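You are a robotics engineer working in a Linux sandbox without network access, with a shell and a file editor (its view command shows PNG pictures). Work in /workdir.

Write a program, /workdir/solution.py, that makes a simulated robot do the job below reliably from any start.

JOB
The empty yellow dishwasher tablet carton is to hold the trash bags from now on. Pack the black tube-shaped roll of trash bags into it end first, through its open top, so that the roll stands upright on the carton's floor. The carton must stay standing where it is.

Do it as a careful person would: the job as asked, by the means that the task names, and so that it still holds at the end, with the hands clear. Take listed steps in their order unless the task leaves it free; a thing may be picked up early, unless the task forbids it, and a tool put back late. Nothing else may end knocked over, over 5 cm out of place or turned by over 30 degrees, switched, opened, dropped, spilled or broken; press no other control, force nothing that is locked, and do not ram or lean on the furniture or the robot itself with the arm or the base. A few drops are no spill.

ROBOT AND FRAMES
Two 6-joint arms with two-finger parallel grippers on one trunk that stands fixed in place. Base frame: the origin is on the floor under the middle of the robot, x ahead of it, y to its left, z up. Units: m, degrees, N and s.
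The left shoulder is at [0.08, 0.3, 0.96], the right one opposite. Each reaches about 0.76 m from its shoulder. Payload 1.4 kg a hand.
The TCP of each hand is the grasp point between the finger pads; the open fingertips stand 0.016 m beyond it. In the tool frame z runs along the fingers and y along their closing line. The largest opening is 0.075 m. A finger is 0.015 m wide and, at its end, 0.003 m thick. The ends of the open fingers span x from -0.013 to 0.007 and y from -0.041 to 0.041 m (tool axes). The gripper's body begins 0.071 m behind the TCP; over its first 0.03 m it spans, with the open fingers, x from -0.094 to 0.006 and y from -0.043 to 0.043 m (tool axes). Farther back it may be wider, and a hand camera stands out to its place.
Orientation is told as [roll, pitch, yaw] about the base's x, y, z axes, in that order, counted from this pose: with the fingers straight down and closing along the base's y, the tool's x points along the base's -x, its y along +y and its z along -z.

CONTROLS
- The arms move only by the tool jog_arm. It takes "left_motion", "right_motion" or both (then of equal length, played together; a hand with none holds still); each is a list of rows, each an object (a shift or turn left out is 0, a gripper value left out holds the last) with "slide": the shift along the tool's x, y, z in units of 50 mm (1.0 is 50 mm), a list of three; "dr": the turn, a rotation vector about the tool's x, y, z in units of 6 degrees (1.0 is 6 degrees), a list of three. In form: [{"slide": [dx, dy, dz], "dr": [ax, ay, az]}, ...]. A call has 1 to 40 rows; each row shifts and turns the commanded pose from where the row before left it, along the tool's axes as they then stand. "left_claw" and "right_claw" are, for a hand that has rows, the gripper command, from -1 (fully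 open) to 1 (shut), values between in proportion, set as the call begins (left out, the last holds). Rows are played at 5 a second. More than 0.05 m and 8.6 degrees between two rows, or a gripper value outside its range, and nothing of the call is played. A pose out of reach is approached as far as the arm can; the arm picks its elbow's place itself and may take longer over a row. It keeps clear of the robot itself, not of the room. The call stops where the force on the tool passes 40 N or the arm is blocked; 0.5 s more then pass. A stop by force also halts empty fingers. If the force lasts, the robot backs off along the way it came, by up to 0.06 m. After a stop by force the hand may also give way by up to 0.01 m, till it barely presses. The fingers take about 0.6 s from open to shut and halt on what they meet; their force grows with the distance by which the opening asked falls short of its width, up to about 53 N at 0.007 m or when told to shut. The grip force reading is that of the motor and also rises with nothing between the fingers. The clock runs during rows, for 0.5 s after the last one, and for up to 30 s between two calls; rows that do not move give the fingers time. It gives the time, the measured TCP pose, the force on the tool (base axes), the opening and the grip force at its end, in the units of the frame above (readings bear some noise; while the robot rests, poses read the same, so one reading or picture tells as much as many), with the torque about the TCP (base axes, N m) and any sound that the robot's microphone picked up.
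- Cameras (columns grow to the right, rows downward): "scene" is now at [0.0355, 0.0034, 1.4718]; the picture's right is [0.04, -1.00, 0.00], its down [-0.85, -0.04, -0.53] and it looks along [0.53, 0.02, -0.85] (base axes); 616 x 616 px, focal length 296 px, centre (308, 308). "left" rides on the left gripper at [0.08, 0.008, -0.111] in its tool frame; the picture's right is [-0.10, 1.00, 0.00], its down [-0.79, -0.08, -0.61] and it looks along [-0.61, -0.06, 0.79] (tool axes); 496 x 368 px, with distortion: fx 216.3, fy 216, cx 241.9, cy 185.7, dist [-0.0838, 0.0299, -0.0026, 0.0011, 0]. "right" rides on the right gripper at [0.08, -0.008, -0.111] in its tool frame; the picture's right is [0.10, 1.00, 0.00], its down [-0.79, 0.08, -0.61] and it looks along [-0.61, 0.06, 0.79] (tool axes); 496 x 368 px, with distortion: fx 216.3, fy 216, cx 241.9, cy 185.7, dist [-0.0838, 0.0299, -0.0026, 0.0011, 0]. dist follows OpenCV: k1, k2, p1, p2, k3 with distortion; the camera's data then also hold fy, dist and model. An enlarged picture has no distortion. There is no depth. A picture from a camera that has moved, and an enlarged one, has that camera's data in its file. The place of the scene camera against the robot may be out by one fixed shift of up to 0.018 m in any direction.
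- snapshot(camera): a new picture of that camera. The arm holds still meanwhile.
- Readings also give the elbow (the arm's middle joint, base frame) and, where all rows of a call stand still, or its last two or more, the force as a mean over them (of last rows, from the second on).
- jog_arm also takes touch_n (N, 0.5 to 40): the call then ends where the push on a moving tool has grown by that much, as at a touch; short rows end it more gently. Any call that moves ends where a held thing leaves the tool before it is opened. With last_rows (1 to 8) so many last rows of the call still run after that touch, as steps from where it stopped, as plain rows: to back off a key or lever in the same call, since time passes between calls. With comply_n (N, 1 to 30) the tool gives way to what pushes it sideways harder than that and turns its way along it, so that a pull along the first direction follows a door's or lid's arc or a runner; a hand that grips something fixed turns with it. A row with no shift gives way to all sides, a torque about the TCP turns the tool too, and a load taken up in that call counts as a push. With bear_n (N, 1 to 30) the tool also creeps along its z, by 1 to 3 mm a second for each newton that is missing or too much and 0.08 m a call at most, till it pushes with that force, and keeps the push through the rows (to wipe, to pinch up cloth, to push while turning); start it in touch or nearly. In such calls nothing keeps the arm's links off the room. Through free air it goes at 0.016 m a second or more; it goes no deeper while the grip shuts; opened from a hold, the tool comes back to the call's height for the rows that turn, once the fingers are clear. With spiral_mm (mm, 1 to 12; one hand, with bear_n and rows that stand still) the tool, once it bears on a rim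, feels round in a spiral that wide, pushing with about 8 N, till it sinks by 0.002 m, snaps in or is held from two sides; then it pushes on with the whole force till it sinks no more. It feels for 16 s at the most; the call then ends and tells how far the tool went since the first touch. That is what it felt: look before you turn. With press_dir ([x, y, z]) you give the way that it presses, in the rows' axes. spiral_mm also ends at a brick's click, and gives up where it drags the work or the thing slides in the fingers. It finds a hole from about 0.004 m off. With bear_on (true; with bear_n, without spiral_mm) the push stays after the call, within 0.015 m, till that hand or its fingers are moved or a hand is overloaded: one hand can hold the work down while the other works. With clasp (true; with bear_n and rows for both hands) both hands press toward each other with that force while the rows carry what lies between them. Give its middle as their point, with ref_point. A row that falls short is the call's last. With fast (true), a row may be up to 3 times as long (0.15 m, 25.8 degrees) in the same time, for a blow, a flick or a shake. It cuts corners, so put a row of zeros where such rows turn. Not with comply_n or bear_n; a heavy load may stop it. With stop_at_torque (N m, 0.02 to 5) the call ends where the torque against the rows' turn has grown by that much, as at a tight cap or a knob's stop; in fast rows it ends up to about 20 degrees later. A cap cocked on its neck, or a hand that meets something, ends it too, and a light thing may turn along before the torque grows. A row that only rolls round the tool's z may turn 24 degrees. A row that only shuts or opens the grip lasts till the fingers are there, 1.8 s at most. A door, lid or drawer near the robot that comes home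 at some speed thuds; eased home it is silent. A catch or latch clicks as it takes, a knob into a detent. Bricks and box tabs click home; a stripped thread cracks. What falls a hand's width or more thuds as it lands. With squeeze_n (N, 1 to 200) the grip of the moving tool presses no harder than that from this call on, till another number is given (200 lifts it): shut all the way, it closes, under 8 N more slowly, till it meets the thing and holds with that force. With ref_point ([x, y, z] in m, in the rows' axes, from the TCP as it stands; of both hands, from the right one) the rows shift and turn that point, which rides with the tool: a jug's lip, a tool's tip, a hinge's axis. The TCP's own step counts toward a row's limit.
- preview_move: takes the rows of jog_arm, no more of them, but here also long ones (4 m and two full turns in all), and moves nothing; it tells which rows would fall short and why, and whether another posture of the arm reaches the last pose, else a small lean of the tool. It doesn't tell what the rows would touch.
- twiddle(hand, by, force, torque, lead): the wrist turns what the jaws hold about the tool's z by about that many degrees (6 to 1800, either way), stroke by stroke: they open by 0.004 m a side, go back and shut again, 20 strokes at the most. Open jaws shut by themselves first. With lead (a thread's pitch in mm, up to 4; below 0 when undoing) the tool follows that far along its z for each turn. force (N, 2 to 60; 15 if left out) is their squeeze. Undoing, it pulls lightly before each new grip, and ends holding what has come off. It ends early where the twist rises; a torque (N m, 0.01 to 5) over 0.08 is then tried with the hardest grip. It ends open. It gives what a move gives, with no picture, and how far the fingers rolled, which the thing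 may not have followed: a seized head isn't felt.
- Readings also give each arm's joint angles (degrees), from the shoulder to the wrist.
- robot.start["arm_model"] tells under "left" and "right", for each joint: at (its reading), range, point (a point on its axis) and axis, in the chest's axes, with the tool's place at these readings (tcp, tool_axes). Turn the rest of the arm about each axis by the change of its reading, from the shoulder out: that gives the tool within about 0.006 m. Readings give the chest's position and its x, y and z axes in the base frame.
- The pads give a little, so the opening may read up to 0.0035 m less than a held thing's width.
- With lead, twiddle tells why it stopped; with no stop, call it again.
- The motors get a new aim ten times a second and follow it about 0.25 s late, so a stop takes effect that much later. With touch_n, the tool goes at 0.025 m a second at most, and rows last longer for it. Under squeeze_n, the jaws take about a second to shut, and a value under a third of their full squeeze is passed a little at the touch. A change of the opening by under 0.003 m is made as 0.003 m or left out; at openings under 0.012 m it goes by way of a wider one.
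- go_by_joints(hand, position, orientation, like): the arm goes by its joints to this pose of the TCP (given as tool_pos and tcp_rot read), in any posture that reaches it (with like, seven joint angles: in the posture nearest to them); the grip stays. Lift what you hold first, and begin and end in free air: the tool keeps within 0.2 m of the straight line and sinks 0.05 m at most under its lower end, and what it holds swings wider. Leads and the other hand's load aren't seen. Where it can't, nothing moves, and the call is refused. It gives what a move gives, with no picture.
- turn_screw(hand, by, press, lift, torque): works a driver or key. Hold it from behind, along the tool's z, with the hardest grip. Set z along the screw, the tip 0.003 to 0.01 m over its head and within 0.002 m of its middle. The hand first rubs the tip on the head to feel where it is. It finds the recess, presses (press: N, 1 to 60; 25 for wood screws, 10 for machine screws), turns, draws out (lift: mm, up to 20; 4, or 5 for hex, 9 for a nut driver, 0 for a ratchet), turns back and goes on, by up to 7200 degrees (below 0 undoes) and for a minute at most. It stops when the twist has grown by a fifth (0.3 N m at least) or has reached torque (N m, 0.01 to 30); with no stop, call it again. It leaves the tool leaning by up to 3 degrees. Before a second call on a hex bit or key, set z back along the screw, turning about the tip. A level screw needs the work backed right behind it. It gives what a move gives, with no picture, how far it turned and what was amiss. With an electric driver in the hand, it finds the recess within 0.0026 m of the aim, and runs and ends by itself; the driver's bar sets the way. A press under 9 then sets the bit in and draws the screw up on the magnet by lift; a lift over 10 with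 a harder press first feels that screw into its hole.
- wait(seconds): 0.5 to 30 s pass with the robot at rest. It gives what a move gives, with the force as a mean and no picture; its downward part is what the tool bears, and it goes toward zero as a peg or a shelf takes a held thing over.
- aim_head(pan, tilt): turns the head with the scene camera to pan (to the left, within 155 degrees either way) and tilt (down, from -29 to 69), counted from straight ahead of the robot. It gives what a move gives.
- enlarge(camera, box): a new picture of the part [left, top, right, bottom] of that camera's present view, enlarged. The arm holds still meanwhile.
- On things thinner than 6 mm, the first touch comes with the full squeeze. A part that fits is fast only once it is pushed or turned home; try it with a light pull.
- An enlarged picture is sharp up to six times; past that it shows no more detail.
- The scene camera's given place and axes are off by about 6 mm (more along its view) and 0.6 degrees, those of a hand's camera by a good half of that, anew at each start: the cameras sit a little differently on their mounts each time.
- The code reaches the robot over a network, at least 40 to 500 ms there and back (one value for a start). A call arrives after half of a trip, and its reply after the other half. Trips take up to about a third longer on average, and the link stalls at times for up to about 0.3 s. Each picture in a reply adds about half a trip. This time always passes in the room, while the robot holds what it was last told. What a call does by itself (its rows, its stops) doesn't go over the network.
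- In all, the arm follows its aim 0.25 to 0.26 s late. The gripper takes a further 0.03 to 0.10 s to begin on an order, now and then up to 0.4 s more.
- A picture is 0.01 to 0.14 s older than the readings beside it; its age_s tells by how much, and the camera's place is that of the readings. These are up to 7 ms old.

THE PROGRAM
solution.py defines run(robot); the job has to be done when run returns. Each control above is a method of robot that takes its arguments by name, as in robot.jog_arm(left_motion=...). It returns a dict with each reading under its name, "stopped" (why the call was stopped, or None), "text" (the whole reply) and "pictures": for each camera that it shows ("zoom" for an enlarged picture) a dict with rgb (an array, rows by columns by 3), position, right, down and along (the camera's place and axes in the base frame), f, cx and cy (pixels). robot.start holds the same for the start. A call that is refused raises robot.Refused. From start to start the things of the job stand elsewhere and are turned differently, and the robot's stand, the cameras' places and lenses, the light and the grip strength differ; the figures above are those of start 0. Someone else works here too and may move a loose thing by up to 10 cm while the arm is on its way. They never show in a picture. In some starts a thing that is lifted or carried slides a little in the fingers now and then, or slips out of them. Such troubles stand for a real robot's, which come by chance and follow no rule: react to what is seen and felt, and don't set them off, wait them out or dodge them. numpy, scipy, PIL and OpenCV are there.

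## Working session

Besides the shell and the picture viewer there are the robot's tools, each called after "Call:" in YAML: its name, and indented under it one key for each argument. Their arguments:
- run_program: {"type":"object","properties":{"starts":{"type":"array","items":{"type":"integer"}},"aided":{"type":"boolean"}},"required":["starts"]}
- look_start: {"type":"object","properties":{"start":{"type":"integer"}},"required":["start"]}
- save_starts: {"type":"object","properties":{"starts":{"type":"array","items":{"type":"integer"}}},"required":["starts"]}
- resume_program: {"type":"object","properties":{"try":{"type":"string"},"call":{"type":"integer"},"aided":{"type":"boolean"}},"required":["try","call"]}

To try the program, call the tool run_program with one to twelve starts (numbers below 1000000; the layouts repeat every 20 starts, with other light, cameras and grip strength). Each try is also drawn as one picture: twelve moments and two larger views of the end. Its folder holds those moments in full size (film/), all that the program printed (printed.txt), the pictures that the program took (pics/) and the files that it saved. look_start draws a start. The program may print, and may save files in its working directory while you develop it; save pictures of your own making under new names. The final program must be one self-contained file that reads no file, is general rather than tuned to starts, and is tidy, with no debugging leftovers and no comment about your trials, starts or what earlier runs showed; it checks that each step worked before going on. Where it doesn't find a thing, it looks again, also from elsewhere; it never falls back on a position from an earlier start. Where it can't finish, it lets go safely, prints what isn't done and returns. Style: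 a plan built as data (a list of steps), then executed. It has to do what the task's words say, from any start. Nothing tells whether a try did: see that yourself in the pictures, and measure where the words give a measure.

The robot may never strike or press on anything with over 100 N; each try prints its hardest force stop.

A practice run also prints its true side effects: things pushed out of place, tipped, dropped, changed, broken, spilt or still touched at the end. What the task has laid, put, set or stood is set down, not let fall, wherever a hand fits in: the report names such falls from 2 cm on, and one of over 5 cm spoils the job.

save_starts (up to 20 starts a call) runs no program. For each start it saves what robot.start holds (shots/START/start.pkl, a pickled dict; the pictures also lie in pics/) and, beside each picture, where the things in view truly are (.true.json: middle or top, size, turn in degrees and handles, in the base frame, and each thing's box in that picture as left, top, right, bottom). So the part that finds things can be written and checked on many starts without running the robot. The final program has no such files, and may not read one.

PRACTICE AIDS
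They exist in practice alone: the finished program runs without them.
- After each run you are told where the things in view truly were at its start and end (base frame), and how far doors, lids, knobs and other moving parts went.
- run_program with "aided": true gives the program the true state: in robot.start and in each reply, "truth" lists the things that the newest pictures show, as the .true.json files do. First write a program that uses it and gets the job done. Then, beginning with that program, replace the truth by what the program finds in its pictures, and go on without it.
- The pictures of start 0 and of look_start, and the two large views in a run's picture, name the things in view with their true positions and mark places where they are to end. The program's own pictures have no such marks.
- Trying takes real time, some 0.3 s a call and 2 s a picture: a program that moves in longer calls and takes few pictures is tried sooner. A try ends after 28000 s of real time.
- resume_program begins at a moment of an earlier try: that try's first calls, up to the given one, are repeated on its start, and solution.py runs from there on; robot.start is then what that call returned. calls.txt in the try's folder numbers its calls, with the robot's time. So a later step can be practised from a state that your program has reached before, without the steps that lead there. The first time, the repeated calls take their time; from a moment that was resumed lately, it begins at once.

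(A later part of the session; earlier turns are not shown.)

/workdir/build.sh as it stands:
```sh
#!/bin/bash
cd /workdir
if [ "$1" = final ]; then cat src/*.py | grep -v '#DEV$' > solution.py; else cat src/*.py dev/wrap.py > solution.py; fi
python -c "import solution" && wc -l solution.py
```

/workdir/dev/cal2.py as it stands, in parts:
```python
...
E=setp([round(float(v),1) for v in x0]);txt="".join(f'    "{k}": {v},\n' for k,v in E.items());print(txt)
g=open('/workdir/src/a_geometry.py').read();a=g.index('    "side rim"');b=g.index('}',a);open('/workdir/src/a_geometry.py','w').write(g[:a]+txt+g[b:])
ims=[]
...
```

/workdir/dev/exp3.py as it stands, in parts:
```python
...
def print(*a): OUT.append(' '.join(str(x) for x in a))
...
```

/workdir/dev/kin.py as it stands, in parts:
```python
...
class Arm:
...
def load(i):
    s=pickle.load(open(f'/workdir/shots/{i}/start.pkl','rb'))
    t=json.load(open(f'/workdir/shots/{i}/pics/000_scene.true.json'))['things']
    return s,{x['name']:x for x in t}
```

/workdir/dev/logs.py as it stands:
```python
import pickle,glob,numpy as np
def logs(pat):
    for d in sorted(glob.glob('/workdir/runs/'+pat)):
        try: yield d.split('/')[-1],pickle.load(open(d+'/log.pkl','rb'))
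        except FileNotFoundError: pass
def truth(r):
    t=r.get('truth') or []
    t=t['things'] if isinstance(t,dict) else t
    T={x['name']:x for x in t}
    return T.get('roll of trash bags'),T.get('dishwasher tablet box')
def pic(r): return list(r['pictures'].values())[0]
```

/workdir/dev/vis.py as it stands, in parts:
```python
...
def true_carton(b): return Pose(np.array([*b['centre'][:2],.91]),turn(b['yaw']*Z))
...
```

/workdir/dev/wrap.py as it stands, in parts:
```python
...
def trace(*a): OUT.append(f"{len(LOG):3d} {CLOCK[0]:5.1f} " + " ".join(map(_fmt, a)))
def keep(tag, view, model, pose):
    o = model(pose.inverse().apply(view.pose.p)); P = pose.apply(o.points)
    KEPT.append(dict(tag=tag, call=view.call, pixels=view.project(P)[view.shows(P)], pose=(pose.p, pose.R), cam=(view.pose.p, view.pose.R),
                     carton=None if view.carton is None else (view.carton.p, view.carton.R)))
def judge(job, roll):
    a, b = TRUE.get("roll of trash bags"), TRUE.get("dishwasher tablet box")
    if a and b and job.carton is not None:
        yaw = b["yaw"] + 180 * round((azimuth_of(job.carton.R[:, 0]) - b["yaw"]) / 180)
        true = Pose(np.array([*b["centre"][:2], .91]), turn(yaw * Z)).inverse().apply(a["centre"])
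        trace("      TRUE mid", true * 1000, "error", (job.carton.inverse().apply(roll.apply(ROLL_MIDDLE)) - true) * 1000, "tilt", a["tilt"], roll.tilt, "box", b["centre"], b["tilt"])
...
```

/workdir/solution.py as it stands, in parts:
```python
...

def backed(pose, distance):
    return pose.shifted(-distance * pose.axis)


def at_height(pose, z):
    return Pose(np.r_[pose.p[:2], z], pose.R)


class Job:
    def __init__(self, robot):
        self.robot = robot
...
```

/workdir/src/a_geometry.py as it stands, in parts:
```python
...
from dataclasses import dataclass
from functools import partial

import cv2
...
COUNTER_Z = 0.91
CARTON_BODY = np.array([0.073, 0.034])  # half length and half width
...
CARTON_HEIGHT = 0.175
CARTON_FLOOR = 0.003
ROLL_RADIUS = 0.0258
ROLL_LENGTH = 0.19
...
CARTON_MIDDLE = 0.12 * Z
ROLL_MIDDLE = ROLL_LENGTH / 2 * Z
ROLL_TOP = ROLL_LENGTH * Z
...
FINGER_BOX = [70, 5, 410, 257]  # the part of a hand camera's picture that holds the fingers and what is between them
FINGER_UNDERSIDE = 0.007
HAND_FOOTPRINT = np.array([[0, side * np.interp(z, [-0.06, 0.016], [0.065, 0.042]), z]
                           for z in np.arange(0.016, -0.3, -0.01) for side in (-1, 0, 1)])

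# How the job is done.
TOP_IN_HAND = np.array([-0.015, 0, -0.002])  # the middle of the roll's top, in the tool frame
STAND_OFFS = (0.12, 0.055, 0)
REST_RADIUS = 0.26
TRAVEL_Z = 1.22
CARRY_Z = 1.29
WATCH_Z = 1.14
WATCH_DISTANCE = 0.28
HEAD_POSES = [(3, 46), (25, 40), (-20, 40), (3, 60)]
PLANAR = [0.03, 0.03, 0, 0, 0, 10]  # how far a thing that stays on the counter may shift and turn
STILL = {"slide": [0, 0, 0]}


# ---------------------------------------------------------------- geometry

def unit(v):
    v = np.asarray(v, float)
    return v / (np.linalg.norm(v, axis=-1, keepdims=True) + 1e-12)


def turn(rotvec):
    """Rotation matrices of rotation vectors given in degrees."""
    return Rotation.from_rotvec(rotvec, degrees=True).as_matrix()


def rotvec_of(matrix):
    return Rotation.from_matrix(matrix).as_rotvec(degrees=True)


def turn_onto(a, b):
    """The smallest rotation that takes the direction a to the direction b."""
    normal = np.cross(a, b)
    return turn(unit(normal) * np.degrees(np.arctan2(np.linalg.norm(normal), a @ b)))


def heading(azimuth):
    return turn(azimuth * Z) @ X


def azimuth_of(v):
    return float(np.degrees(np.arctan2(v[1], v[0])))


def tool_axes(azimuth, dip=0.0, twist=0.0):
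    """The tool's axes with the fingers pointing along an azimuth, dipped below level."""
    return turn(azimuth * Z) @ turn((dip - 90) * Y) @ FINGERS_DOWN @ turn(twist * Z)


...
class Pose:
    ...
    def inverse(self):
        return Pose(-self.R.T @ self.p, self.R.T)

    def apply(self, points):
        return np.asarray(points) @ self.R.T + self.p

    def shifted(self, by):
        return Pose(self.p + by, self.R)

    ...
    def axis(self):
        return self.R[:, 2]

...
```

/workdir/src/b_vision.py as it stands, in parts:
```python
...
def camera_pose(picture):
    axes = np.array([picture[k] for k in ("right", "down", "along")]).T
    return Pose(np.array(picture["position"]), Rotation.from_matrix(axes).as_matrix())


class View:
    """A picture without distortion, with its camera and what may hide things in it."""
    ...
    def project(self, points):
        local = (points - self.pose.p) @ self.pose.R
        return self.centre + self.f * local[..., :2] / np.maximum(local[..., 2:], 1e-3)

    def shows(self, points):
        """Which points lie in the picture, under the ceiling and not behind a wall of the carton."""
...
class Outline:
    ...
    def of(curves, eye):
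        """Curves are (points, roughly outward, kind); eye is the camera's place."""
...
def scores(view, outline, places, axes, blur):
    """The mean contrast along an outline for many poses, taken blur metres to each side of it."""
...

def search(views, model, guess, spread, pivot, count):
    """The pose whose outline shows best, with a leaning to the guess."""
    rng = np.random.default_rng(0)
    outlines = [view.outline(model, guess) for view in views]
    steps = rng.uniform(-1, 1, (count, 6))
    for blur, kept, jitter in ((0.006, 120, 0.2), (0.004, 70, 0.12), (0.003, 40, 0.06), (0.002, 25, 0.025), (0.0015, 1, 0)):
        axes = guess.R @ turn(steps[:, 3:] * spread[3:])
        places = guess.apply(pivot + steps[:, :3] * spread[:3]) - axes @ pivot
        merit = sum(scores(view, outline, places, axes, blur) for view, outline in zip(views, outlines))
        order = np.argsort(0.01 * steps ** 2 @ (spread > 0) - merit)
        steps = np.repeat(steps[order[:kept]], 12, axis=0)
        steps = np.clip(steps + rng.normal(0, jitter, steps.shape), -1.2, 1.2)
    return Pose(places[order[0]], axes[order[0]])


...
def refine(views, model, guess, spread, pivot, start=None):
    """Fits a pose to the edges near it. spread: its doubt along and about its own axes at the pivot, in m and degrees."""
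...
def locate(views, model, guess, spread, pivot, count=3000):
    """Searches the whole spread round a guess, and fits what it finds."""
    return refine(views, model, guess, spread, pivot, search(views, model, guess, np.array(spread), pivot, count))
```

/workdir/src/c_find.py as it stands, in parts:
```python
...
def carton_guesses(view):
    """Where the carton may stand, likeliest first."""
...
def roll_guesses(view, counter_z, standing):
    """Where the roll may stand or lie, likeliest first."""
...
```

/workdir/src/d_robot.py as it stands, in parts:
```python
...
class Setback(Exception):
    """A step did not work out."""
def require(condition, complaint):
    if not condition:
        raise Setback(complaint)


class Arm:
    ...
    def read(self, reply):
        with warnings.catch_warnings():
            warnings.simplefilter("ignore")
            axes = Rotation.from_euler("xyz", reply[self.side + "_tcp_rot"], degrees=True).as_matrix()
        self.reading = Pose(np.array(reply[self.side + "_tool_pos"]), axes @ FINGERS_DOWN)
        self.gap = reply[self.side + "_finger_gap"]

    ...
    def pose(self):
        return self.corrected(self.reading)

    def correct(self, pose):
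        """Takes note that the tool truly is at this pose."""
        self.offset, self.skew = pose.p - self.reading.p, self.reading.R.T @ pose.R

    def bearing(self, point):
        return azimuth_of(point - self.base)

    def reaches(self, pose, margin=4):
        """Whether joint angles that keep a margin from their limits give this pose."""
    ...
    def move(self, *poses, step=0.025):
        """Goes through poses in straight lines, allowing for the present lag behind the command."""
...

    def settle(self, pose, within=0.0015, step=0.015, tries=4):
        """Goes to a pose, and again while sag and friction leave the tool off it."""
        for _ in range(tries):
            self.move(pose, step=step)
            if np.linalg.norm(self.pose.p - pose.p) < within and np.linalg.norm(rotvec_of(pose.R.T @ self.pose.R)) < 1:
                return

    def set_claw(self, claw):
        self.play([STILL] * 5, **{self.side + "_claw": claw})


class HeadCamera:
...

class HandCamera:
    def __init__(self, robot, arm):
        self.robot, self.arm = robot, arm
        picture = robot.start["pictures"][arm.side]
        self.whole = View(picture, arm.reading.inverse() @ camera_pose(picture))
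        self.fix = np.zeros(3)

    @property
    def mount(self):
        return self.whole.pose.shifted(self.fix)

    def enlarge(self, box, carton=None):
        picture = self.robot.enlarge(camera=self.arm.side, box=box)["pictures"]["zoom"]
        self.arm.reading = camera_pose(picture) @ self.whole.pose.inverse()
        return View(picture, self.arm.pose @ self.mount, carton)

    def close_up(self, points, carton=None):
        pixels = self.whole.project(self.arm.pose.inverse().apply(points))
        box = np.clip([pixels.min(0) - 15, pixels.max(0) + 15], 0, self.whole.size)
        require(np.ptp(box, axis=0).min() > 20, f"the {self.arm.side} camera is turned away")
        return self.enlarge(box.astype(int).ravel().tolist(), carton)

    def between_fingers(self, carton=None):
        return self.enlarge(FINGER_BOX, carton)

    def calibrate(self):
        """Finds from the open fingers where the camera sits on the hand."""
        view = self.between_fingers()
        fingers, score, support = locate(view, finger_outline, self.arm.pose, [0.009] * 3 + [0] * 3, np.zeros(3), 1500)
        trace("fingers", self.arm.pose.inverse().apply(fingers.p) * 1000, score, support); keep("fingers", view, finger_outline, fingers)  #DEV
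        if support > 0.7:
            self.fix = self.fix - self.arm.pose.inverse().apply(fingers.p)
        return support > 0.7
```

```bash
cd /workdir/dev; cat > t_fric.py <<'E'
from vis import *
import kin,kept
class R: pass
def ik(arm,pose,seed):
    def miss(angles):
        tool=arm.zero_tool
        for point,axes in zip(arm.joint_points[::-1],turn(arm.joint_axes*(angles-arm.zero)[:,None])[::-1]): tool=Pose(point-axes@point,axes)@tool
        return np.r_[tool.p-pose.p,.003*rotvec_of(tool.R@pose.R.T)]
    return least_squares(miss,seed).x
for n in (203,214):
    r=R();r.start=kin.load(n%20)[0];arm=Arm(r,'left');aim=arm.reading
    L,K=kept.load(f'007_start{n}');qc0=q0=None
    for i,(name,k,e) in enumerate(L):
        if name!='jog_arm' or 'left_motion' not in k: continue
        for row in k['left_motion']:
            aim=Pose(aim.p+aim.R@np.array(row['slide'])*.05,aim.R@turn(np.array(row.get('dr',[0,0,0]))*6))
        arm.read(e);qq=np.delete(e['left_joint angles'],2);q=ik(arm,arm.reading,qq);qc=ik(arm,aim,qq)
        if qc0 is not None and arm.gap<.06: print(i+1,len(k['left_motion']),'dcmd',qc-qc0,'dq',q-q0,'lag',q-qc,'q',q[1:3],[l for l in e['text'].split('\n') if 'short' in l or 'reach' in l])
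        qc0,q0=qc,q
E
python t_fric.py
```

```text
30 5 dcmd [-0. -0.  0. -0. -0.  0.] dq [-0.  -0.  -0.   0.  -0.2 -0.2] lag [ 0.5  0.6 -0.3  0.1 -0.5 -0.6] q [-12.5 133.3] []
32 12 dcmd [ -0.5   3.  -46.7  39.7  -0.4   0.1] dq [  0.2   2.7 -45.   42.    0.1   0.1] lag [ 1.1  0.3  1.4  2.5  0.1 -0.6] q [-9.8 88.3] []
33 3 dcmd [-0.2  2.5 -7.6  5.5 -0.1 -0. ] dq [ 0.   2.3 -7.3  5.1  0.5 -0. ] lag [ 1.3  0.1  1.8  2.1  0.7 -0.6] q [-7.5 81. ] []
36 11 dcmd [ 10.1  48.7 -65.5  15.6   0.4  -0.3] dq [  9.5  46.4 -62.3  15.9   0.5   0. ] lag [ 0.7 -2.1  4.9  2.3  0.8 -0.2] q [38.9 18.7] ['left hand out of reach, approached as far as the arm can: row 10 (row 10: the arm is stretched; short by 0.009 m and 0.0 degrees)']
37 2 dcmd [ 0.3  0.6 -0.  -1.1 -0.4 -0.3] dq [ 0.3  2.4 -4.8  2.2  0.1  0. ] lag [ 0.7 -0.3  0.2  5.6  1.3  0.1] q [41.3 13.9] ['left hand out of reach, approached as far as the arm can: row 1 (row 1: the arm is stretched; short by 0.004 m and 0.0 degrees)']
38 2 dcmd [ 0.   0.5  0.  -0.7 -0.5 -0.3] dq [-0.1  0.   0.8 -0.4 -0.7 -0.5] lag [ 0.6 -0.8  1.   5.9  1.1 -0.1] q [41.3 14.7] []
42 3 dcmd [-1.4  0.5  0.  -1.1 -1.1  1.7] dq [-1.   0.7 -0.7 -0.3 -0.9  0.7] lag [ 1.  -0.6  0.2  6.7  1.3 -1.1] q [42. 14.] []
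43 2 dcmd [-0.4  0.1 -0.1 -0.1 -0.2  1. ] dq [ -0.4  -6.7  18.3 -10.7  -0.3   1.3] lag [ 1.  -7.4 18.6 -4.   1.3 -0.8] q [35.3 32.3] []
44 4 dcmd [-0.  -1.9  0.  -0.2 -0.  -0.3] dq [-0.3 -1.7 -2.5  0.7 -0.7 -0. ] lag [ 0.7 -7.2 16.1 -3.   0.6 -0.5] q [33.6 29.8] []
45 3 dcmd [ 0.3  1.  -0.   0.8  0.6 -0.4] dq [ 0.3  1.1 -1.8  2.   0.6 -0.2] lag [ 0.7 -7.1 14.3 -1.8  0.5 -0.4] q [34.7 28. ] []
49 3 dcmd [-0.   1.1  0.   0.3  0.  -0.2] dq [ 0.  -1.1  7.8 -4.5  0.2 -0.2] lag [ 0.7 -9.3 22.1 -6.5  0.7 -0.4] q [33.6 35.8] []
50 4 dcmd [-0.1 -1.4  0.1 -0.1 -0.2  0.1] dq [-0.  -1.4 -0.4  0.2  0.1 -0. ] lag [ 0.8 -9.3 21.6 -6.3  1.  -0.5] q [32.2 35.4] []
51 2 dcmd [-0.1  0.3 -0.2  0.1 -0.3  0.1] dq [-0.1 -0.3  1.2 -0.6 -0.1 -0. ] lag [ 0.8 -9.9 23.  -7.   1.2 -0.6] q [31.9 36.6] []
52 2 dcmd [-0.  -0.2  0.2 -0.3 -0.2  0.1] dq [-0.1 -0.2  0.4 -0.3 -0.4  0. ] lag [ 0.8 -9.9 23.2 -7.   1.1 -0.7] q [31.8 37. ] []
56 5 dcmd [ -0.1 -13.5  32.3 -19.    0.1   0.3] dq [ -0.   -6.   17.1 -11.6  -0.    0.2] lag [ 0.8 -2.4  7.9  0.4  1.  -0.9] q [25.8 54.1] []
60 7 dcmd [ -0.1  -5.2  19.  -13.8   0.    0.4] dq [  0.   -4.   16.7 -12.6   0.1   0.6] lag [ 0.9 -1.2  5.6  1.7  1.1 -0.7] q [21.7 70.8] []
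64 10 dcmd [  0.6  -1.4  18.  -16.3   0.5  -1.6] dq [  0.3  -1.2  16.4 -15.6  -0.1  -0.8] lag [ 0.6 -1.   3.9  2.4  0.5  0.1] q [20.6 87.2] []
65 3 dcmd [ 0.1  0.7  0.4 -0.5  0.5 -0.7] dq [ 0.2  0.   0.4 -0.6  0.2 -0.9] lag [ 0.6 -1.7  4.   2.3  0.3  0. ] q [20.6 87.6] []
67 8 dcmd [-0.   1.4  3.3 -4.1  0.4  0.1] dq [-0.1  1.   3.7 -4.5  0.3 -0.2] lag [ 0.5 -2.1  4.4  1.9  0.2 -0.3] q [21.6 91.3] []
68 4 dcmd [ 0.   0.5  1.2 -1.3  0.   0.4] dq [ 0.1  0.6  1.1 -1.2  0.1  0.1] lag [ 0.6 -2.   4.3  2.   0.3 -0.6] q [22.2 92.5] []
69 2 dcmd [-0.1  0.1  0.8 -0.9 -0.1  0.3] dq [-0.   0.1  0.4 -0.5  0.1  0.2] lag [ 0.6 -2.   3.9  2.4  0.4 -0.7] q [22.3 92.9] []
28 5 dcmd [ 0.  0.  0. -0.  0.  0.] dq [ 0.  -0.   0.   0.2  0.   0. ] lag [-0.4 -0.1 -0.1  0.4  0.1 -0.6] q [ 15.1 110.9] []
30 12 dcmd [ -0.4  -0.6 -43.8  40.4  -0.4   0.2] dq [ -0.   -0.3 -41.4  42.2  -0.3   0. ] lag [-0.1  0.2  2.2  2.3  0.2 -0.8] q [14.9 69.4] []
31 4 dcmd [ 0.1  2.3 -9.9  7.2  0.2 -0.3] dq [  0.1   2.5 -10.8   7.9   0.5  -0. ] lag [-0.1  0.4  1.3  3.   0.4 -0.6] q [17.4 58.6] []
34 15 dcmd [27.2  7.3 -9.2  1.2  0.8 -0.6] dq [26.9  7.6 -8.9  1.1  0.9 -0.5] lag [-0.4  0.7  1.7  2.9  0.5 -0.5] q [24.9 49.7] []
38 2 dcmd [-0.6  0.9 -0.8 -0.1 -0.7  1.5] dq [-0.3  0.7 -0.1 -0.2 -0.5  1. ] lag [ 0.   0.5  2.3  2.8  0.7 -0.9] q [25.7 49.6] []
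39 2 dcmd [-0.3 -0.3  0.3 -0.3 -0.2  0.2] dq [-0.3 -0.  -0.2  0.1 -0.3 -0. ] lag [-0.   0.7  1.8  3.3  0.6 -1.1] q [25.6 49.4] []
43 2 dcmd [-0.5 -1.4  4.  -2.8 -0.4  0.6] dq [-0.6  0.1  3.4 -2.4 -0.7  0.7] lag [-0.1  2.2  1.2  3.7  0.3 -1. ] q [25.7 52.8] []
44 3 dcmd [ 0.2 -1.8  1.3 -0.7  0.3 -0.4] dq [ 0.  -1.2  0.7 -0.8 -0.1 -0. ] lag [-0.3  2.7  0.6  3.6 -0.1 -0.7] q [24.4 53.5] []
45 2 dcmd [ 0.2 -0.5  0.4  0.1  0.4 -0.4] dq [ 0.2 -0.7  0.4  0.1  0.5 -0.1] lag [-0.3  2.4  0.6  3.5  0.  -0.4] q [23.7 53.9] []
46 2 dcmd [ 0.   0.2  0.1  0.  -0.1 -0.2] dq [ 0.  -0.   0.1 -0.1  0.   0. ] lag [-0.3  2.2  0.6  3.4  0.1 -0.2] q [23.7 54. ] []
50 6 dcmd [ 0.2 -3.5 13.1 -9.7  0.1  0.1] dq [ 0.1 -3.4 13.4 -9.4  0.1 -0. ] lag [-0.4  2.3  0.9  3.7  0.1 -0.4] q [20.3 67.4] []
51 2 dcmd [ 0.1 -0.1 -0.1 -0.4  0.  -0.1] dq [-0.  -0.  -0.1 -0.5 -0.1 -0.1] lag [-0.5  2.4  0.9  3.6 -0.1 -0.4] q [20.3 67.4] []
55 7 dcmd [  0.1  -2.8  14.1 -11.9   0.2   0.7] dq [  0.1  -2.7  13.4 -11.4   0.2   0.3] lag [-0.5  2.6  0.2  4.2 -0.  -0.8] q [17.7 80.7] []
56 2 dcmd [ 0.   0.2  0.5 -0.7  0.1  0.3] dq [ 0.   0.   0.4 -0.8 -0.1  0. ] lag [-0.5  2.4  0.1  4.1 -0.2 -1.1] q [17.7 81.2] []
60 11 dcmd [  1.1   1.2  13.9 -14.1   0.8  -1.1] dq [  0.7  -0.   14.  -14.    0.5  -0.4] lag [-0.9  1.1  0.2  4.3 -0.5 -0.4] q [17.7 95.2] []
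61 3 dcmd [ 0.3  1.5 -0.3 -0.2  0.3 -0.9] dq [ 0.5  0.9  0.3 -0.5  0.8 -0.8] lag [-0.7  0.5  0.8  4.   0.  -0.3] q [18.5 95.4] []
63 7 dcmd [-0.3  1.6  2.3 -3.5 -0.4  0.2] dq [-0.2  1.6  2.1 -3.5 -0.5  0.1] lag [-0.7  0.6  0.6  4.  -0.1 -0.3] q [20.1 97.5] []
64 4 dcmd [ 0.   0.2  1.4 -1.4  0.1 -0.2] dq [ 0.1  0.5  1.6 -2.   0.1 -0.2] lag [-0.5  0.9  0.7  3.4 -0.1 -0.3] q [20.6 99.1] []
65 2 dcmd [-0.1 -0.   0.4 -0.3 -0.   0. ] dq [-0.1  0.   0.3 -0.1 -0.   0. ] lag [-0.5  0.9  0.6  3.6 -0.  -0.3] q [20.7 99.4] []
```

```bash
cd /workdir && cp -r src /tmp/src_old && python - <<'E'
s=open('src/a_geometry.py').read()
old=s[s.index('# How the job is done.'):s.index('# ---------------------------------------------------------------- geometry')]
new='''# How the job is done.
TOP_IN_HAND = np.array([-0.02, 0, -0.002])  # the middle of the roll's top, in the tool frame
STAND_OFFS = (0.12, 0.055, 0)  # where the hand stops to look on its way to the roll
REST_RADIUS = 0.26
TRAVEL_Z = 1.24
CARRY_Z = 1.285
CARRY_RADIUS = 0.58
LOADED_SAG = 0.025
WATCH_Z = 1.14
WATCH_DISTANCE = 0.28
WATCH_ANGLES = (75, 60, 90, 45, 30)  # between the views of the head and of the watching hand
LOOKOUTS = [(3, 46, 0), (22, 42, 40), (-18, 42, 40), (3, 58, 20)]  # head pan, head tilt, hands swung aside
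PLANAR = [0.03, 0.03, 0, 0, 0, 10]  # how far a thing that stays on the counter may shift and turn
STILL = {"slide": [0, 0, 0]}
ROUNDS = 6
RETRIES = 3


'''
s=s.replace(old,new).rstrip()+'''


def backed(pose, distance):
    return pose.shifted(-distance * pose.axis)


def at_height(pose, z):
    return Pose(np.r_[pose.p[:2], z], pose.R)
'''
open('src/a_geometry.py','w').write(s)

s=open('src/d_robot.py').read()
old=s[s.index('    def settle('):s.index('    def set_claw')]
new='''    def settle(self, pose, within=0.0015, play=0.0, step=0.015, tries=4):
        """Goes to a pose, and again while sag and friction leave the tool off it. play: how far its height may be off."""
        height = pose.p[2]
        for _ in range(tries):
            self.move(pose, step=step)
            pose = at_height(pose, np.clip(self.pose.p[2], height - play, height + play))
            if np.linalg.norm(self.pose.p - pose.p) < within and np.linalg.norm(rotvec_of(pose.R.T @ self.pose.R)) < 1:
                return

'''
s=s.replace(old,new)
s=s[:s.index('class HandCamera')]+'''class HandCamera:
    def __init__(self, robot, arm):
        self.robot, self.arm = robot, arm
        picture = robot.start["pictures"][arm.side]
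        self.whole = View(picture, arm.reading.inverse() @ camera_pose(picture))
        self.mount = self.whole.pose
        self.calibrated = False

    def enlarge(self, box, carton=None):
        picture = self.robot.enlarge(camera=self.arm.side, box=box)["pictures"]["zoom"]
        self.arm.reading = camera_pose(picture) @ self.whole.pose.inverse()
        return View(picture, self.arm.pose @ self.mount, carton)

    def look(self, carton=None):
        return self.enlarge([0, 0, *self.whole.size.tolist()], carton)

    def close_up(self, points, carton=None):
        pixels = self.whole.project(self.arm.pose.inverse().apply(points))
        box = np.clip([pixels.min(0) - 15, pixels.max(0) + 15], 0, self.whole.size)
        require(np.ptp(box, axis=0).min() > 20, f"the {self.arm.side} camera is turned away")
        return self.enlarge(box.astype(int).ravel().tolist(), carton)

    def between_fingers(self, carton=None):
        return self.enlarge(FINGER_BOX, carton)

    def calibrate(self):
        """Finds from the open fingers where the camera sits on the hand."""
        if self.calibrated:
            return
        view = self.between_fingers()
        fit = locate([view], finger_outline, self.arm.pose, [0.009] * 3 + [0] * 3, np.zeros(3), 1500)
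        trace("fingers", self.arm.pose.inverse().apply(fit.pose.p) * 1000, fit.support); keep("fingers", view, finger_outline, fit.pose)  #DEV
        if fit.support > 0.7:
            self.mount = self.mount.shifted(-self.arm.pose.inverse().apply(fit.pose.p))
            self.calibrated = True
'''
open('src/d_robot.py','w').write(s)
E
cat > src/e_job.py <<'E'


# ---------------------------------------------------------------- choosing grasps and places

def corners(pose, half, low, high):
    return pose.apply([[a * half[0], b * half[1], z] for a in (-1, 1) for b in (-1, 1) for z in (low, high)])


def carton_corners(carton, high=CARTON_HEIGHT):
    return corners(carton, CARTON_BODY, 0, high)


def roll_corners(roll, high=ROLL_LENGTH):
    return corners(roll, [ROLL_RADIUS] * 2, 0, high)


def clearance(points, carton):
    """How near points come to the carton, seen from above."""
    beyond = np.abs(carton.inverse().apply(points)[..., :2]) - CARTON_BODY
    return (np.linalg.norm(np.maximum(beyond, 0), axis=-1) + np.minimum(beyond.max(-1), 0)).min()


def side_grasp(foot, azimuth):
    """The level tool that holds an upright roll with its foot there."""
    axes = tool_axes(azimuth)
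    return Pose(foot + ROLL_TOP - axes @ TOP_IN_HAND, axes)


def rest_pose(arm, swing=0):
    return Pose(arm.base + REST_RADIUS * heading(arm.sign * swing) + TRAVEL_Z * Z, tool_axes(arm.sign * swing))


def carrying_pose(arm, point):
    """The level tool above a point, drawn in as far as that height asks."""
    radius = min(np.linalg.norm((point - arm.base)[:2]), CARRY_RADIUS)
    return Pose(arm.base + radius * heading(arm.bearing(point)) + CARRY_Z * Z, tool_axes(arm.bearing(point)))


def choose_side_grasp(arm, foot, carton, least_room=0.004):
    """How an arm can take a standing roll and lift it, clear of the carton; None if it cannot."""
    if clearance(np.linspace(foot, carrying_pose(arm, foot).p, 8), carton) < ROLL_RADIUS + least_room:
        return None
    grasps = {swing: side_grasp(foot, arm.bearing(foot) + swing) for swing in range(-60, 61, 5)}
    room = {swing: clearance(grasp.apply(HAND_FOOTPRINT), carton) for swing, grasp in grasps.items()}
    for swing in sorted(grasps, key=lambda swing: abs(swing) * 1e-4 - min(room[swing], 0.03)):
        grasp = grasps[swing]
        if room[swing] > least_room and all(map(arm.reaches, (grasp, backed(grasp, STAND_OFFS[1]), grasp.shifted(0.12 * Z)))):
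            return grasp
    return None


def choose_spot(arm, carton):
    """How far along the carton an arm can put the roll in: a little to its own side of the middle; None if nowhere."""
    toward = -carton.R[:, 0] @ heading(arm.bearing(carton.p))
    for along in (0.018 * toward, 0.033 * toward):
        foot = carton.apply([along, 0, CARTON_HEIGHT + 0.02])
        if arm.reaches(side_grasp(foot, arm.bearing(foot)).shifted(LOADED_SAG * Z)):
            return along
    return None


def watch_poses(eye, carton, head):
    """Poses from which a hand's camera sees the carton at a wide angle to the head's view."""
    arm, poses = eye.arm, []
    for angle in WATCH_ANGLES:
        azimuth = azimuth_of(carton.p - head) - arm.sign * angle
        axes = tool_axes(azimuth + arm.sign * 17, 8, arm.sign * 90)
        camera = np.r_[carton.p[:2], WATCH_Z] - WATCH_DISTANCE * heading(azimuth)
        poses.append(Pose(camera - axes @ eye.mount.p, axes))
    return [pose for pose in poses if arm.reaches(pose, 14)]


# ---------------------------------------------------------------- the job

class Job:
    """What is known of the two things, and the steps that a plan is made of."""

    def __init__(self, robot):
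        self.robot = robot
        self.arms = [Arm(robot, side) for side in ("left", "right")]
        self.eyes = {arm: HandCamera(robot, arm) for arm in self.arms}
        self.head = HeadCamera(robot)
        self.worker = self.arms[0]
        self.carton = self.roll = None  # poses in the base frame
        self.grasp = None  # the tool's pose for taking the roll
        self.grip = None  # the roll's pose in the tool frame, while it is held
        self.along = None  # where along the carton the roll goes in
        self.postings = 0
        self.packed = False

    @property
    def watcher(self):
        return self.arms[self.worker is self.arms[0]]

    def holds_roll(self):
        reply = self.robot.wait(seconds=0.5)
        for arm in self.arms:
            arm.read(reply)
        return self.grip is not None and self.worker.gap > 0.04

    def holding(self, foot, azimuth):
        """The tool's pose with the held roll upright and its foot there."""
        axes = tool_axes(azimuth)
        axes = turn_onto(axes @ self.grip.axis, Z) @ axes
        return Pose(foot - axes @ self.grip.p, axes)

    def over_spot(self, height):
        foot = self.carton.apply([self.along, 0, height])
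        return self.holding(foot, self.worker.bearing(foot))

    # ------------------------------------------------------------ looking

    def lookouts(self):
        """Takes up one way of looking at the counter after another."""
        for pan, tilt, swing in LOOKOUTS:
            for arm in self.arms if swing else ():
                arm.move(rest_pose(arm, swing))
            self.robot.aim_head(pan=pan, tilt=tilt)
            yield

    def sight_carton(self):
        """Searches the head's view for the carton. That it stands on the counter shows how the camera is off."""
        for guess in carton_guesses(self.head.look()):
            view = self.head.close_up(carton_corners(guess))
            fit = locate([view], carton_outline, guess, [0.03, 0.03, 0.02, 0.7, 0.7, 20], CARTON_MIDDLE, 8000)
            trace("carton", fit.pose.p * 1000, fit.pose.tilt, fit.support); keep("carton", view, carton_outline, fit.pose)  #DEV
            if fit.support > 0.62:
                self.carton = Pose(np.r_[fit.pose.p[:2], COUNTER_Z], turn(azimuth_of(fit.pose.R[:, 0]) * Z))
                self.head.fix = self.carton @ fit.pose.inverse() @ self.head.fix
                return True
        return False

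    def follow_carton(self, view):
        """Finds the carton near its last place in a view of the head camera."""
        fit = refine([view], carton_outline, self.carton, PLANAR, CARTON_MIDDLE)
        if fit.support < 0.6:
            fit = locate([view], carton_outline, self.carton, PLANAR, CARTON_MIDDLE)
        trace("  carton moved", (fit.pose.p - self.carton.p) * 1000, fit.support); keep("track", view, carton_outline, fit.pose)  #DEV
        if fit.support > 0.5:
            self.carton = view.carton = fit.pose
        return fit.support > 0.5

    def sight_roll(self, camera):
        """Searches a camera's view for the roll on the counter."""
        for guess in roll_guesses(camera.look(self.carton), COUNTER_Z, True):
            view = camera.close_up(roll_corners(guess), self.carton)
            fit = locate([view], roll_outline, guess, [0.02, 0.02, 0.002, 0.5, 0.5, 0], ROLL_MIDDLE)
            trace("roll", fit.pose.p * 1000, fit.support, likeness(view, roll_outline, fit.pose)); keep("roll", view, roll_outline, fit.pose); judge(self, fit.pose)  #DEV
            if fit.support > 0.5 and likeness(view, roll_outline, fit.pose) > 0.35 and clearance(fit.pose.p, self.carton) > 0.015:
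                self.roll = Pose(np.r_[fit.pose.p[:2], COUNTER_Z], np.eye(3))
                return True
        return False

    def check_nothing_moved(self):
        """Looks whether the two things are still where the grasp was chosen for. The hand may hide the roll."""
        carton, roll = self.carton, self.roll
        followed = self.follow_carton(self.head.close_up(carton_corners(carton)))
        require(followed and np.abs(carton_corners(self.carton) - carton_corners(carton)).max() < 0.008, "the carton has been moved")
        self.sight_roll(self.head)
        require(np.linalg.norm(self.roll.p - roll.p) < 0.01, "the roll has been moved")

    def sight_roll_ahead(self, shift, lean):
        """Finds the roll with the working hand's camera, and from it where the hand truly is."""
        arm = self.worker
        view = self.eyes[arm].between_fingers(self.carton)
        fit = locate([view], roll_outline, self.roll, [shift] * 3 + [lean, lean, 0], ROLL_TOP)
        seen = fit.pose
        trace("ahead", arm.pose.inverse().apply(seen.apply(ROLL_TOP)) * 1000, (seen.apply(ROLL_TOP) - self.roll.apply(ROLL_TOP)) * 1000, rotvec_of(seen.R), fit.support, likeness(view, roll_outline, seen)); keep("ahead", view, roll_outline, seen)  #DEV
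        require(fit.support > 0.45 and likeness(view, roll_outline, seen) > 0.3, "the roll is not ahead of the fingers")
        level = turn_onto(seen.axis, self.roll.axis)
        arm.correct(Pose(self.roll.apply(ROLL_TOP) + level @ (arm.pose.p - seen.apply(ROLL_TOP)), level @ arm.pose.R))

    def sight_grip(self, spread=(0, 0, 0.02, 0, 0, 0)):
        """Checks that the roll is in the fingers, and finds how far it has slid there."""
        arm = self.worker
        require(arm.gap > 0.04, "the roll has left the fingers")
        view = self.eyes[arm].between_fingers(self.carton)
        fit = locate([view], roll_outline, arm.pose @ self.grip, spread, ROLL_TOP, 1000)
        g = arm.pose.inverse() @ fit.pose; trace("  grip", g.apply(ROLL_TOP) * 1000, np.degrees(g.axis[1:]), fit.support); keep("grip", view, roll_outline, fit.pose)  #DEV
        if fit.support > 0.4:
            self.grip = arm.pose.inverse() @ fit.pose

    def watch(self, arm, points):
        """A view of the carton and some points from a hand. The carton in it shows where the hand truly is."""
        eye = self.eyes[arm]
        view = eye.close_up(np.r_[carton_corners(self.carton), points])
        spread = [0.05, 0.05, 0.05, 7, 7, 9]
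        fit = refine([view], carton_outline, self.carton, spread, CARTON_MIDDLE)
        if fit.support < 0.7:
            fit = max(fit, locate([view], carton_outline, self.carton, spread, CARTON_MIDDLE, 12000), key=lambda f: f.support)
        trace("  watch", (fit.pose.apply(CARTON_MIDDLE) - self.carton.apply(CARTON_MIDDLE)) * 1000, rotvec_of(fit.pose.R @ self.carton.R.T), fit.support); keep("watch", view, carton_outline, fit.pose)  #DEV
        require(fit.support > 0.55, f"the {arm.side} hand does not see the carton")
        arm.correct(self.carton @ fit.pose.inverse() @ arm.pose)
        view.pose, view.carton = arm.pose @ eye.mount, self.carton
        return view

    def two_views(self, points):
        """The carton and some points from the watching hand and from the head."""
        above = self.head.close_up(np.r_[carton_corners(self.carton), points])
        require(self.follow_carton(above), "the carton is no longer where it was")
        return self.watch(self.watcher, points), above

    def sight_held_roll(self, doubts):
        """Finds the held roll from the side and from above. Gives its pose in the carton's frame."""
        arm = self.worker
        self.sight_grip()
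        guess = arm.pose @ self.grip
        beside, above = self.two_views(roll_corners(guess, ROLL_LENGTH - 0.02))
        beside.ceiling, above.ceiling = arm.pose.p[2] - 0.015, arm.pose.p[2] - 0.045
        fits = []
        for doubt in doubts:
            spread = [doubt] * 3 + [min(350 * doubt, 6)] * 2 + [0]
            fits.append(locate([beside, above], roll_outline, guess, spread, ROLL_TOP, 5000))
            if sum(fits[-1].supports) > 1.15:
                break
        fit = max(fits, key=lambda f: sum(f.supports))
        r = self.carton.inverse() @ fit.pose; trace("held", r.p * 1000, np.degrees(r.axis[:2]), "surprise", (fit.pose.p - guess.p) * 1000, len(fits), fit.supports); keep("beside", beside, roll_outline, fit.pose); keep("above", above, roll_outline, fit.pose); judge(self, fit.pose)  #DEV
        require(sum(fit.supports) > 0.9, "the held roll cannot be made out")
        arm.correct(fit.pose @ self.grip.inverse())
        return self.carton.inverse() @ fit.pose

    def sight_packed_roll(self):
        """Whether the roll's top stands out of the carton as that of an upright roll on its floor does."""
        views = self.two_views(carton_corners(self.carton, ROLL_LENGTH + 0.02))
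        fit = locate(views, roll_outline, self.carton.shifted(CARTON_FLOOR * Z), [0.042, 0.006, 0.002, 1, 1, 0], ROLL_TOP, 5000)
        r = self.carton.inverse() @ fit.pose; trace("end", r.p * 1000, np.degrees(r.axis[:2]), fit.supports, [likeness(v, roll_outline, fit.pose) for v in views]); keep("end1", views[0], roll_outline, fit.pose); keep("end2", views[1], roll_outline, fit.pose); judge(self, fit.pose)  #DEV
        self.packed = fit.support > 0.35 and min(likeness(view, roll_outline, fit.pose) for view in views) > 0.25
        return self.packed

    # ------------------------------------------------------------ steps: surveying

    def withdraw(self, arm):
        """Takes an empty hand straight up, and then to its rest."""
        if arm.gap < 0.07:
            arm.set_claw(-1)
        pose = arm.pose
        if pose.axis[2] < -0.7:
            pose = pose.shifted(-0.015 * heading(arm.bearing(pose.p)))
            upward = [pose.shifted(0.02 * Z * (pose.p[2] < 0.98)), at_height(pose, max(pose.p[2], 1.0))]
        else:
            upward = [at_height(pose, max(pose.p[2], TRAVEL_Z))]
        arm.move(*upward, rest_pose(arm), step=0.03)

    def clear_hands(self):
        if self.holds_roll():
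            self.withdraw(self.watcher)
            self.set_down()
        self.grip = None
        for arm in (self.worker, self.watcher):
            if np.linalg.norm(arm.pose.p - rest_pose(arm).p) > 0.05 or arm.gap < 0.07:
                self.withdraw(arm)

    def find_carton(self):
        require(any(self.sight_carton() for _ in self.lookouts()), "it is not to be seen standing")

    def find_roll(self):
        if self.sight_roll(self.head):
            return
        self.post_watcher()
        if self.sight_packed_roll() or self.sight_roll(self.eyes[self.watcher]):
            return
        self.withdraw(self.watcher)
        require(any(self.sight_carton() and self.sight_roll(self.head) for _ in self.lookouts()), "it is not to be seen")

    def choose_hand(self):
        """Prefers a hand that can both take the roll and put it in."""
        for arm in sorted(self.arms, key=lambda arm: choose_spot(arm, self.carton) is None) if not self.packed else ():
            self.grasp = choose_side_grasp(arm, self.roll.p, self.carton)
            if self.grasp is not None:
                self.worker, self.along = arm, choose_spot(arm, self.carton)
                trace("hand", arm.side, azimuth_of(self.grasp.axis) - arm.bearing(self.grasp.p), self.along)  #DEV
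                return
        require(self.packed, "neither hand can get at the roll")

    # ------------------------------------------------------------ steps: taking the roll

    def approach(self):
        arm, grasp = self.worker, self.grasp
        stand_offs = [distance for distance in STAND_OFFS if arm.reaches(backed(grasp, distance))]
        arm.move(at_height(arm.pose, TRAVEL_Z), at_height(backed(grasp, stand_offs[0]), TRAVEL_Z), step=0.03)
        self.check_nothing_moved()
        for k, distance in enumerate(stand_offs):
            arm.settle(backed(grasp, distance), within=0.006 if distance else 0.003, step=0.02 if distance else 0.01)
            if k == 0:
                self.check_nothing_moved()
            self.eyes[arm].calibrate()
            self.sight_roll_ahead(*((0.01, 2.5) if k else (0.04, 7)))
        for _ in range(3):
            miss = grasp.inverse() @ arm.pose
            if np.abs(miss.p).max() < 0.0035 and np.abs(rotvec_of(miss.R)).max() < 2:
                return
            arm.settle(grasp, within=0.002, step=0.008)
            self.sight_roll_ahead(0.006, 1.5)
        require(np.linalg.norm(arm.pose.p - grasp.p) < 0.008, "the fingers do not get round the roll")

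    def take_hold(self):
        arm = self.worker
        grip = arm.pose.inverse() @ self.roll
        arm.set_claw(1)
        require(0.044 < arm.gap < 0.058, "the fingers did not shut on the roll")
        self.grip = grip
        self.sight_grip((0.004, 0.004, 0.004, 1.5, 1.5, 0))

    def lift(self):
        arm = self.worker
        start, high = arm.pose, carrying_pose(arm, arm.pose.p)
        nose_up = Pose(np.zeros(3), turn(-4 * Y))  # the load will tip the hand down by about that much
        arm.move(start.shifted(0.03 * Z) @ nose_up, start.shifted(0.13 * Z) @ nose_up, high @ nose_up, step=0.02)
        arm.settle(high, within=0.008)
        self.sight_grip()
        require(self.grip.apply(ROLL_TOP)[0] < -0.006, "the roll has slid too far down in the fingers")

    def set_down(self):
        """Stands the held roll on the counter, near its old place but where a hand that reaches the carton gets at it."""
        arm = self.worker
        packers = [other for other in self.arms if choose_spot(other, self.carton) is not None]
        shares = np.linspace(0, 1, 7)
        feet = [self.roll.p + (self.carton.p - self.roll.p) * [a, b, 0] for a in shares[::3] for b in shares]
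        feet.sort(key=lambda foot: np.linalg.norm(foot - self.roll.p))

        def suits(foot):
            return all(choose_side_grasp(other, foot, self.carton, 0.02) for other in {arm, *packers[-1:]})

        foot = self.roll.p if arm in packers else next(filter(suits, feet), self.roll.p)
        grasp = choose_side_grasp(arm, foot, self.carton, 0) or self.grasp
        self.rise()
        down = self.holding(foot, azimuth_of(grasp.axis))
        arm.move(carrying_pose(arm, foot), down.shifted(0.13 * Z), step=0.02)
        self.sight_grip()
        down = self.holding(foot, azimuth_of(grasp.axis))
        arm.settle(down.shifted(0.03 * Z), within=0.004, play=0.006)
        arm.move(down.shifted(-0.015 * Z), step=0.005)
        self.let_go()

    # ------------------------------------------------------------ steps: packing

    def rise(self):
        if self.worker.pose.p[2] < CARRY_Z - 0.008:
            self.worker.move(at_height(self.worker.pose, CARRY_Z), step=0.012)

    def carry(self):
        self.rise()
        found = self.follow_carton(self.head.close_up(carton_corners(self.carton))) or self.sight_carton()
        require(found, "the carton is not to be seen standing")
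        self.along = choose_spot(self.worker, self.carton)
        require(self.along is not None, "the carton is out of this hand's reach")
        self.worker.settle(self.over_spot(CARTON_HEIGHT + 0.035), within=0.005, play=0.006, step=0.02, tries=3)

    def post_watcher(self):
        """Brings the free hand's camera beside the carton, each time to another place."""
        arm = self.watcher
        poses = watch_poses(self.eyes[arm], self.carton, self.head.overview.pose.p)
        require(poses, "no hand reaches a view of the carton from the side")
        pose = poses[self.postings % len(poses)]
        self.postings += 1
        arm.move(at_height(arm.pose, TRAVEL_Z - 0.04), pose.shifted(0.05 * Z), pose, step=0.03)

    def line_up(self):
        self.sight_held_roll((0.013, 0.035))
        for height in (0.016, 0.012, 0.012, 0.012, 0.012):
            self.worker.settle(self.over_spot(CARTON_HEIGHT + height), play=0.006, step=0.008)
            roll = self.sight_held_roll((0.005, 0.013))
            if roll.p[2] < CARTON_HEIGHT + 0.02 and abs(roll.p[1]) < 0.002 and abs(roll.p[0] - self.along) < 0.006 and roll.tilt < 2:
                return
        raise Setback("the roll does not come to rest over the opening")

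    def lower(self):
        arm = self.worker
        for height in (0.15, 0.105):
            arm.move(self.over_spot(height), step=0.007)
            roll = self.sight_held_roll((0.004, 0.013))
            require(roll.p[2] < height + 0.016, "the roll is caught on the carton")
        arm.settle(self.over_spot(0.055), within=0.003, play=0.008, step=0.008, tries=2)
        self.sight_grip()
        lowest = max(CARTON_FLOOR, CARTON_HEIGHT + FINGER_UNDERSIDE + 0.001 - self.grip.inverse().p[2])
        for above in (0.012, 0.003, 0):
            arm.move(self.over_spot(lowest + above), step=0.005)
        trace("lowest", lowest * 1000, (self.carton.inverse() @ arm.pose @ self.grip).p * 1000); self.head.close_up(carton_corners(self.carton)); judge(self, arm.pose @ self.grip); self.eyes[self.watcher].close_up(carton_corners(self.carton, 0.21))  #DEV
        require((arm.pose @ self.grip).p[2] - COUNTER_Z < lowest + 0.014, "the roll does not go all the way down")

    def let_go(self):
        self.grip = None
        self.worker.set_claw(-1)
        require(self.worker.gap > 0.065, "the fingers did not open")
        self.worker.move(self.worker.pose.shifted(0.04 * Z), step=0.012)
        self.withdraw(self.worker)

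    def inspect(self):
        require(self.sight_packed_roll(), "the roll is not seen standing in the carton")


# ---------------------------------------------------------------- the plan

@dataclass
class Step:
    name: str
    action: Callable
    back: int = None  # after a setback with the roll still held, go on from so many steps back


CLEAR = [Step("clear the hands", Job.clear_hands)]
SURVEY = CLEAR + [
    Step("find the carton", Job.find_carton),
    Step("find the roll", Job.find_roll),
    Step("choose a hand", Job.choose_hand),
]
TAKE = [
    Step("bring the fingers round the roll", Job.approach),
    Step("take hold of the roll", Job.take_hold),
    Step("lift the roll", Job.lift),
]
PASS_ON = [Step("stand the roll where the other hand reaches it", Job.set_down)]
PACK = [
    Step("carry the roll over the carton", Job.carry),
    Step("bring the other hand's camera alongside", Job.post_watcher, back=1),
    Step("line the roll up with the opening", Job.line_up, back=2),
    Step("lower the roll into the carton", Job.lower, back=3),
    Step("let go of the roll", Job.let_go),
    Step("check that the roll stands in the carton", Job.inspect),
]


def plan_for(job):
    """The steps that the survey calls for."""
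    if job.packed:
        return []
    return TAKE + (PASS_ON if job.along is None else PACK)


def execute(job, plan):
    """Carries out a plan. Tells whether it got to the end."""
    index, retries = 0, RETRIES
    while index < len(plan):
        step = plan[index]
        trace("==", step.name)  #DEV
        try:
            step.action(job)
            index += 1
        except (Setback, job.robot.Refused) as setback:
            print(f"Could not {step.name}: {setback}.")
            trace("SETBACK", step.name, setback)  #DEV
            if step.back is None or retries == 0 or not job.holds_roll():
                return False
            index, retries = index - step.back, retries - 1
    return True


def run(robot):
    job = Job(robot)
    for _ in range(ROUNDS):
        if execute(job, SURVEY):
            execute(job, plan_for(job))
        if job.packed:
            break
    clear = execute(job, CLEAR) or execute(job, CLEAR)
    print("Done: the roll stands in the carton." if job.packed else "Not done: the roll does not stand in the carton.")
    if not clear:
        print("Not done: the hands are not clear.")
E
python - <<'E'
s=open('/workdir/src/a_geometry.py').read()
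s=s.replace('from functools import partial\n','from typing import Callable\n')
open('/workdir/src/a_geometry.py','w').write(s)
s=open('/workdir/src/b_vision.py').read()
s=s.replace('''def search(views''','''def likeness(view, model, pose):
    """The mean contrast along the visible part of an outline."""
    outline = view.outline(model, pose)
    shown = view.shows(pose.apply(outline.points))
    return scores(view, outline, pose.p[None], pose.R[None], 0.003)[0] * len(shown) / max(shown.sum(), 30)


def search(views''',1)
open('/workdir/src/b_vision.py','w').write(s)
s=open('/workdir/dev/wrap.py').read()
s=s.replace('from typing','from typing').replace('(time as _time)','')
open('/workdir/dev/wrap.py','w').write(s)
E
./build.sh
```

```text
1101 solution.py
```

```bash
cd /workdir/dev; cat > t_plan.py <<'E'
from vis import *
import kin,time
class R: pass
r=R();r.start=kin.load(0)[0];arms=[Arm(r,s) for s in('left','right')];eyes=[HandCamera(r,a) for a in arms]
def show(foot,C):
    out=[]
    for a,e in zip(arms,eyes):
        g=choose_side_grasp(a,foot,C);s=choose_spot(a,C)
        out.append(f"{a.side[0]}: grasp {None if g is None else (round(azimuth_of(g.axis)-a.bearing(foot)),round(1000*clearance(g.apply(HAND_FOOTPRINT),C)))} spot {None if s is None else round(s*1000)} posts {len(watch_poses(e,C,np.array([.035,0,1.47])))}")
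    return ' | '.join(out)
if __name__=='__main__':
  for i in range(20):
    s,t=kin.load(i);a,b=t['roll of trash bags'],t['dishwasher tablet box'];t0=time.time()
    print(i,show(np.r_[a['centre'][:2],.91],true_carton(b)),f'{time.time()-t0:.1f}s')
E
python t_plan.py
```

```text
0 l: grasp (-50, 28) spot 18 posts 4 | r: grasp (-60, 8) spot 0 posts 4 0.2s
1 l: grasp (0, 198) spot 18 posts 4 | r: grasp None spot 0 posts 4 0.5s
2 l: grasp (0, 93) spot -18 posts 4 | r: grasp (-30, 38) spot -4 posts 3 0.1s
3 l: grasp (0, 98) spot -13 posts 4 | r: grasp (0, 52) spot -17 posts 4 0.1s
4 l: grasp (0, 249) spot -15 posts 4 | r: grasp (0, 96) spot -15 posts 4 0.1s
5 l: grasp (-60, 8) spot -12 posts 4 | r: grasp None spot 9 posts 4 0.1s
6 l: grasp (0, 116) spot 5 posts 4 | r: grasp None spot -13 posts 4 0.3s
7 l: grasp (0, 89) spot -4 posts 4 | r: grasp (-5, 31) spot 16 posts 3 0.1s
8 l: grasp (0, 57) spot 13 posts 4 | r: grasp (-35, 35) spot 16 posts 4 0.1s
9 l: grasp (0, 153) spot -7 posts 4 | r: grasp None spot 15 posts 3 0.4s
10 l: grasp (0, 172) spot -15 posts 4 | r: grasp None spot 5 posts 4 0.4s
11 l: grasp (0, 92) spot -17 posts 4 | r: grasp (-35, 40) spot 3 posts 3 0.1s
12 l: grasp (0, 109) spot 10 posts 4 | r: grasp (-10, 30) spot 17 posts 4 0.1s
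13 l: grasp (0, 134) spot 0 posts 4 | r: grasp None spot 17 posts 4 0.4s
14 l: grasp (0, 135) spot -16 posts 4 | r: grasp (-15, 40) spot 3 posts 3 0.1s
15 l: grasp (0, 141) spot 17 posts 4 | r: grasp (-5, 47) spot 1 posts 4 0.1s
16 l: grasp (0, 59) spot -9 posts 4 | r: grasp (-30, 34) spot -18 posts 4 0.1s
17 l: grasp (0, 160) spot 17 posts 4 | r: grasp None spot 12 posts 4 0.4s
18 l: grasp (0, 133) spot 9 posts 4 | r: grasp (-5, 32) spot -14 posts 1 0.1s
19 l: grasp (0, 190) spot 0 posts 4 | r: grasp None spot -18 posts 3 0.5s
```

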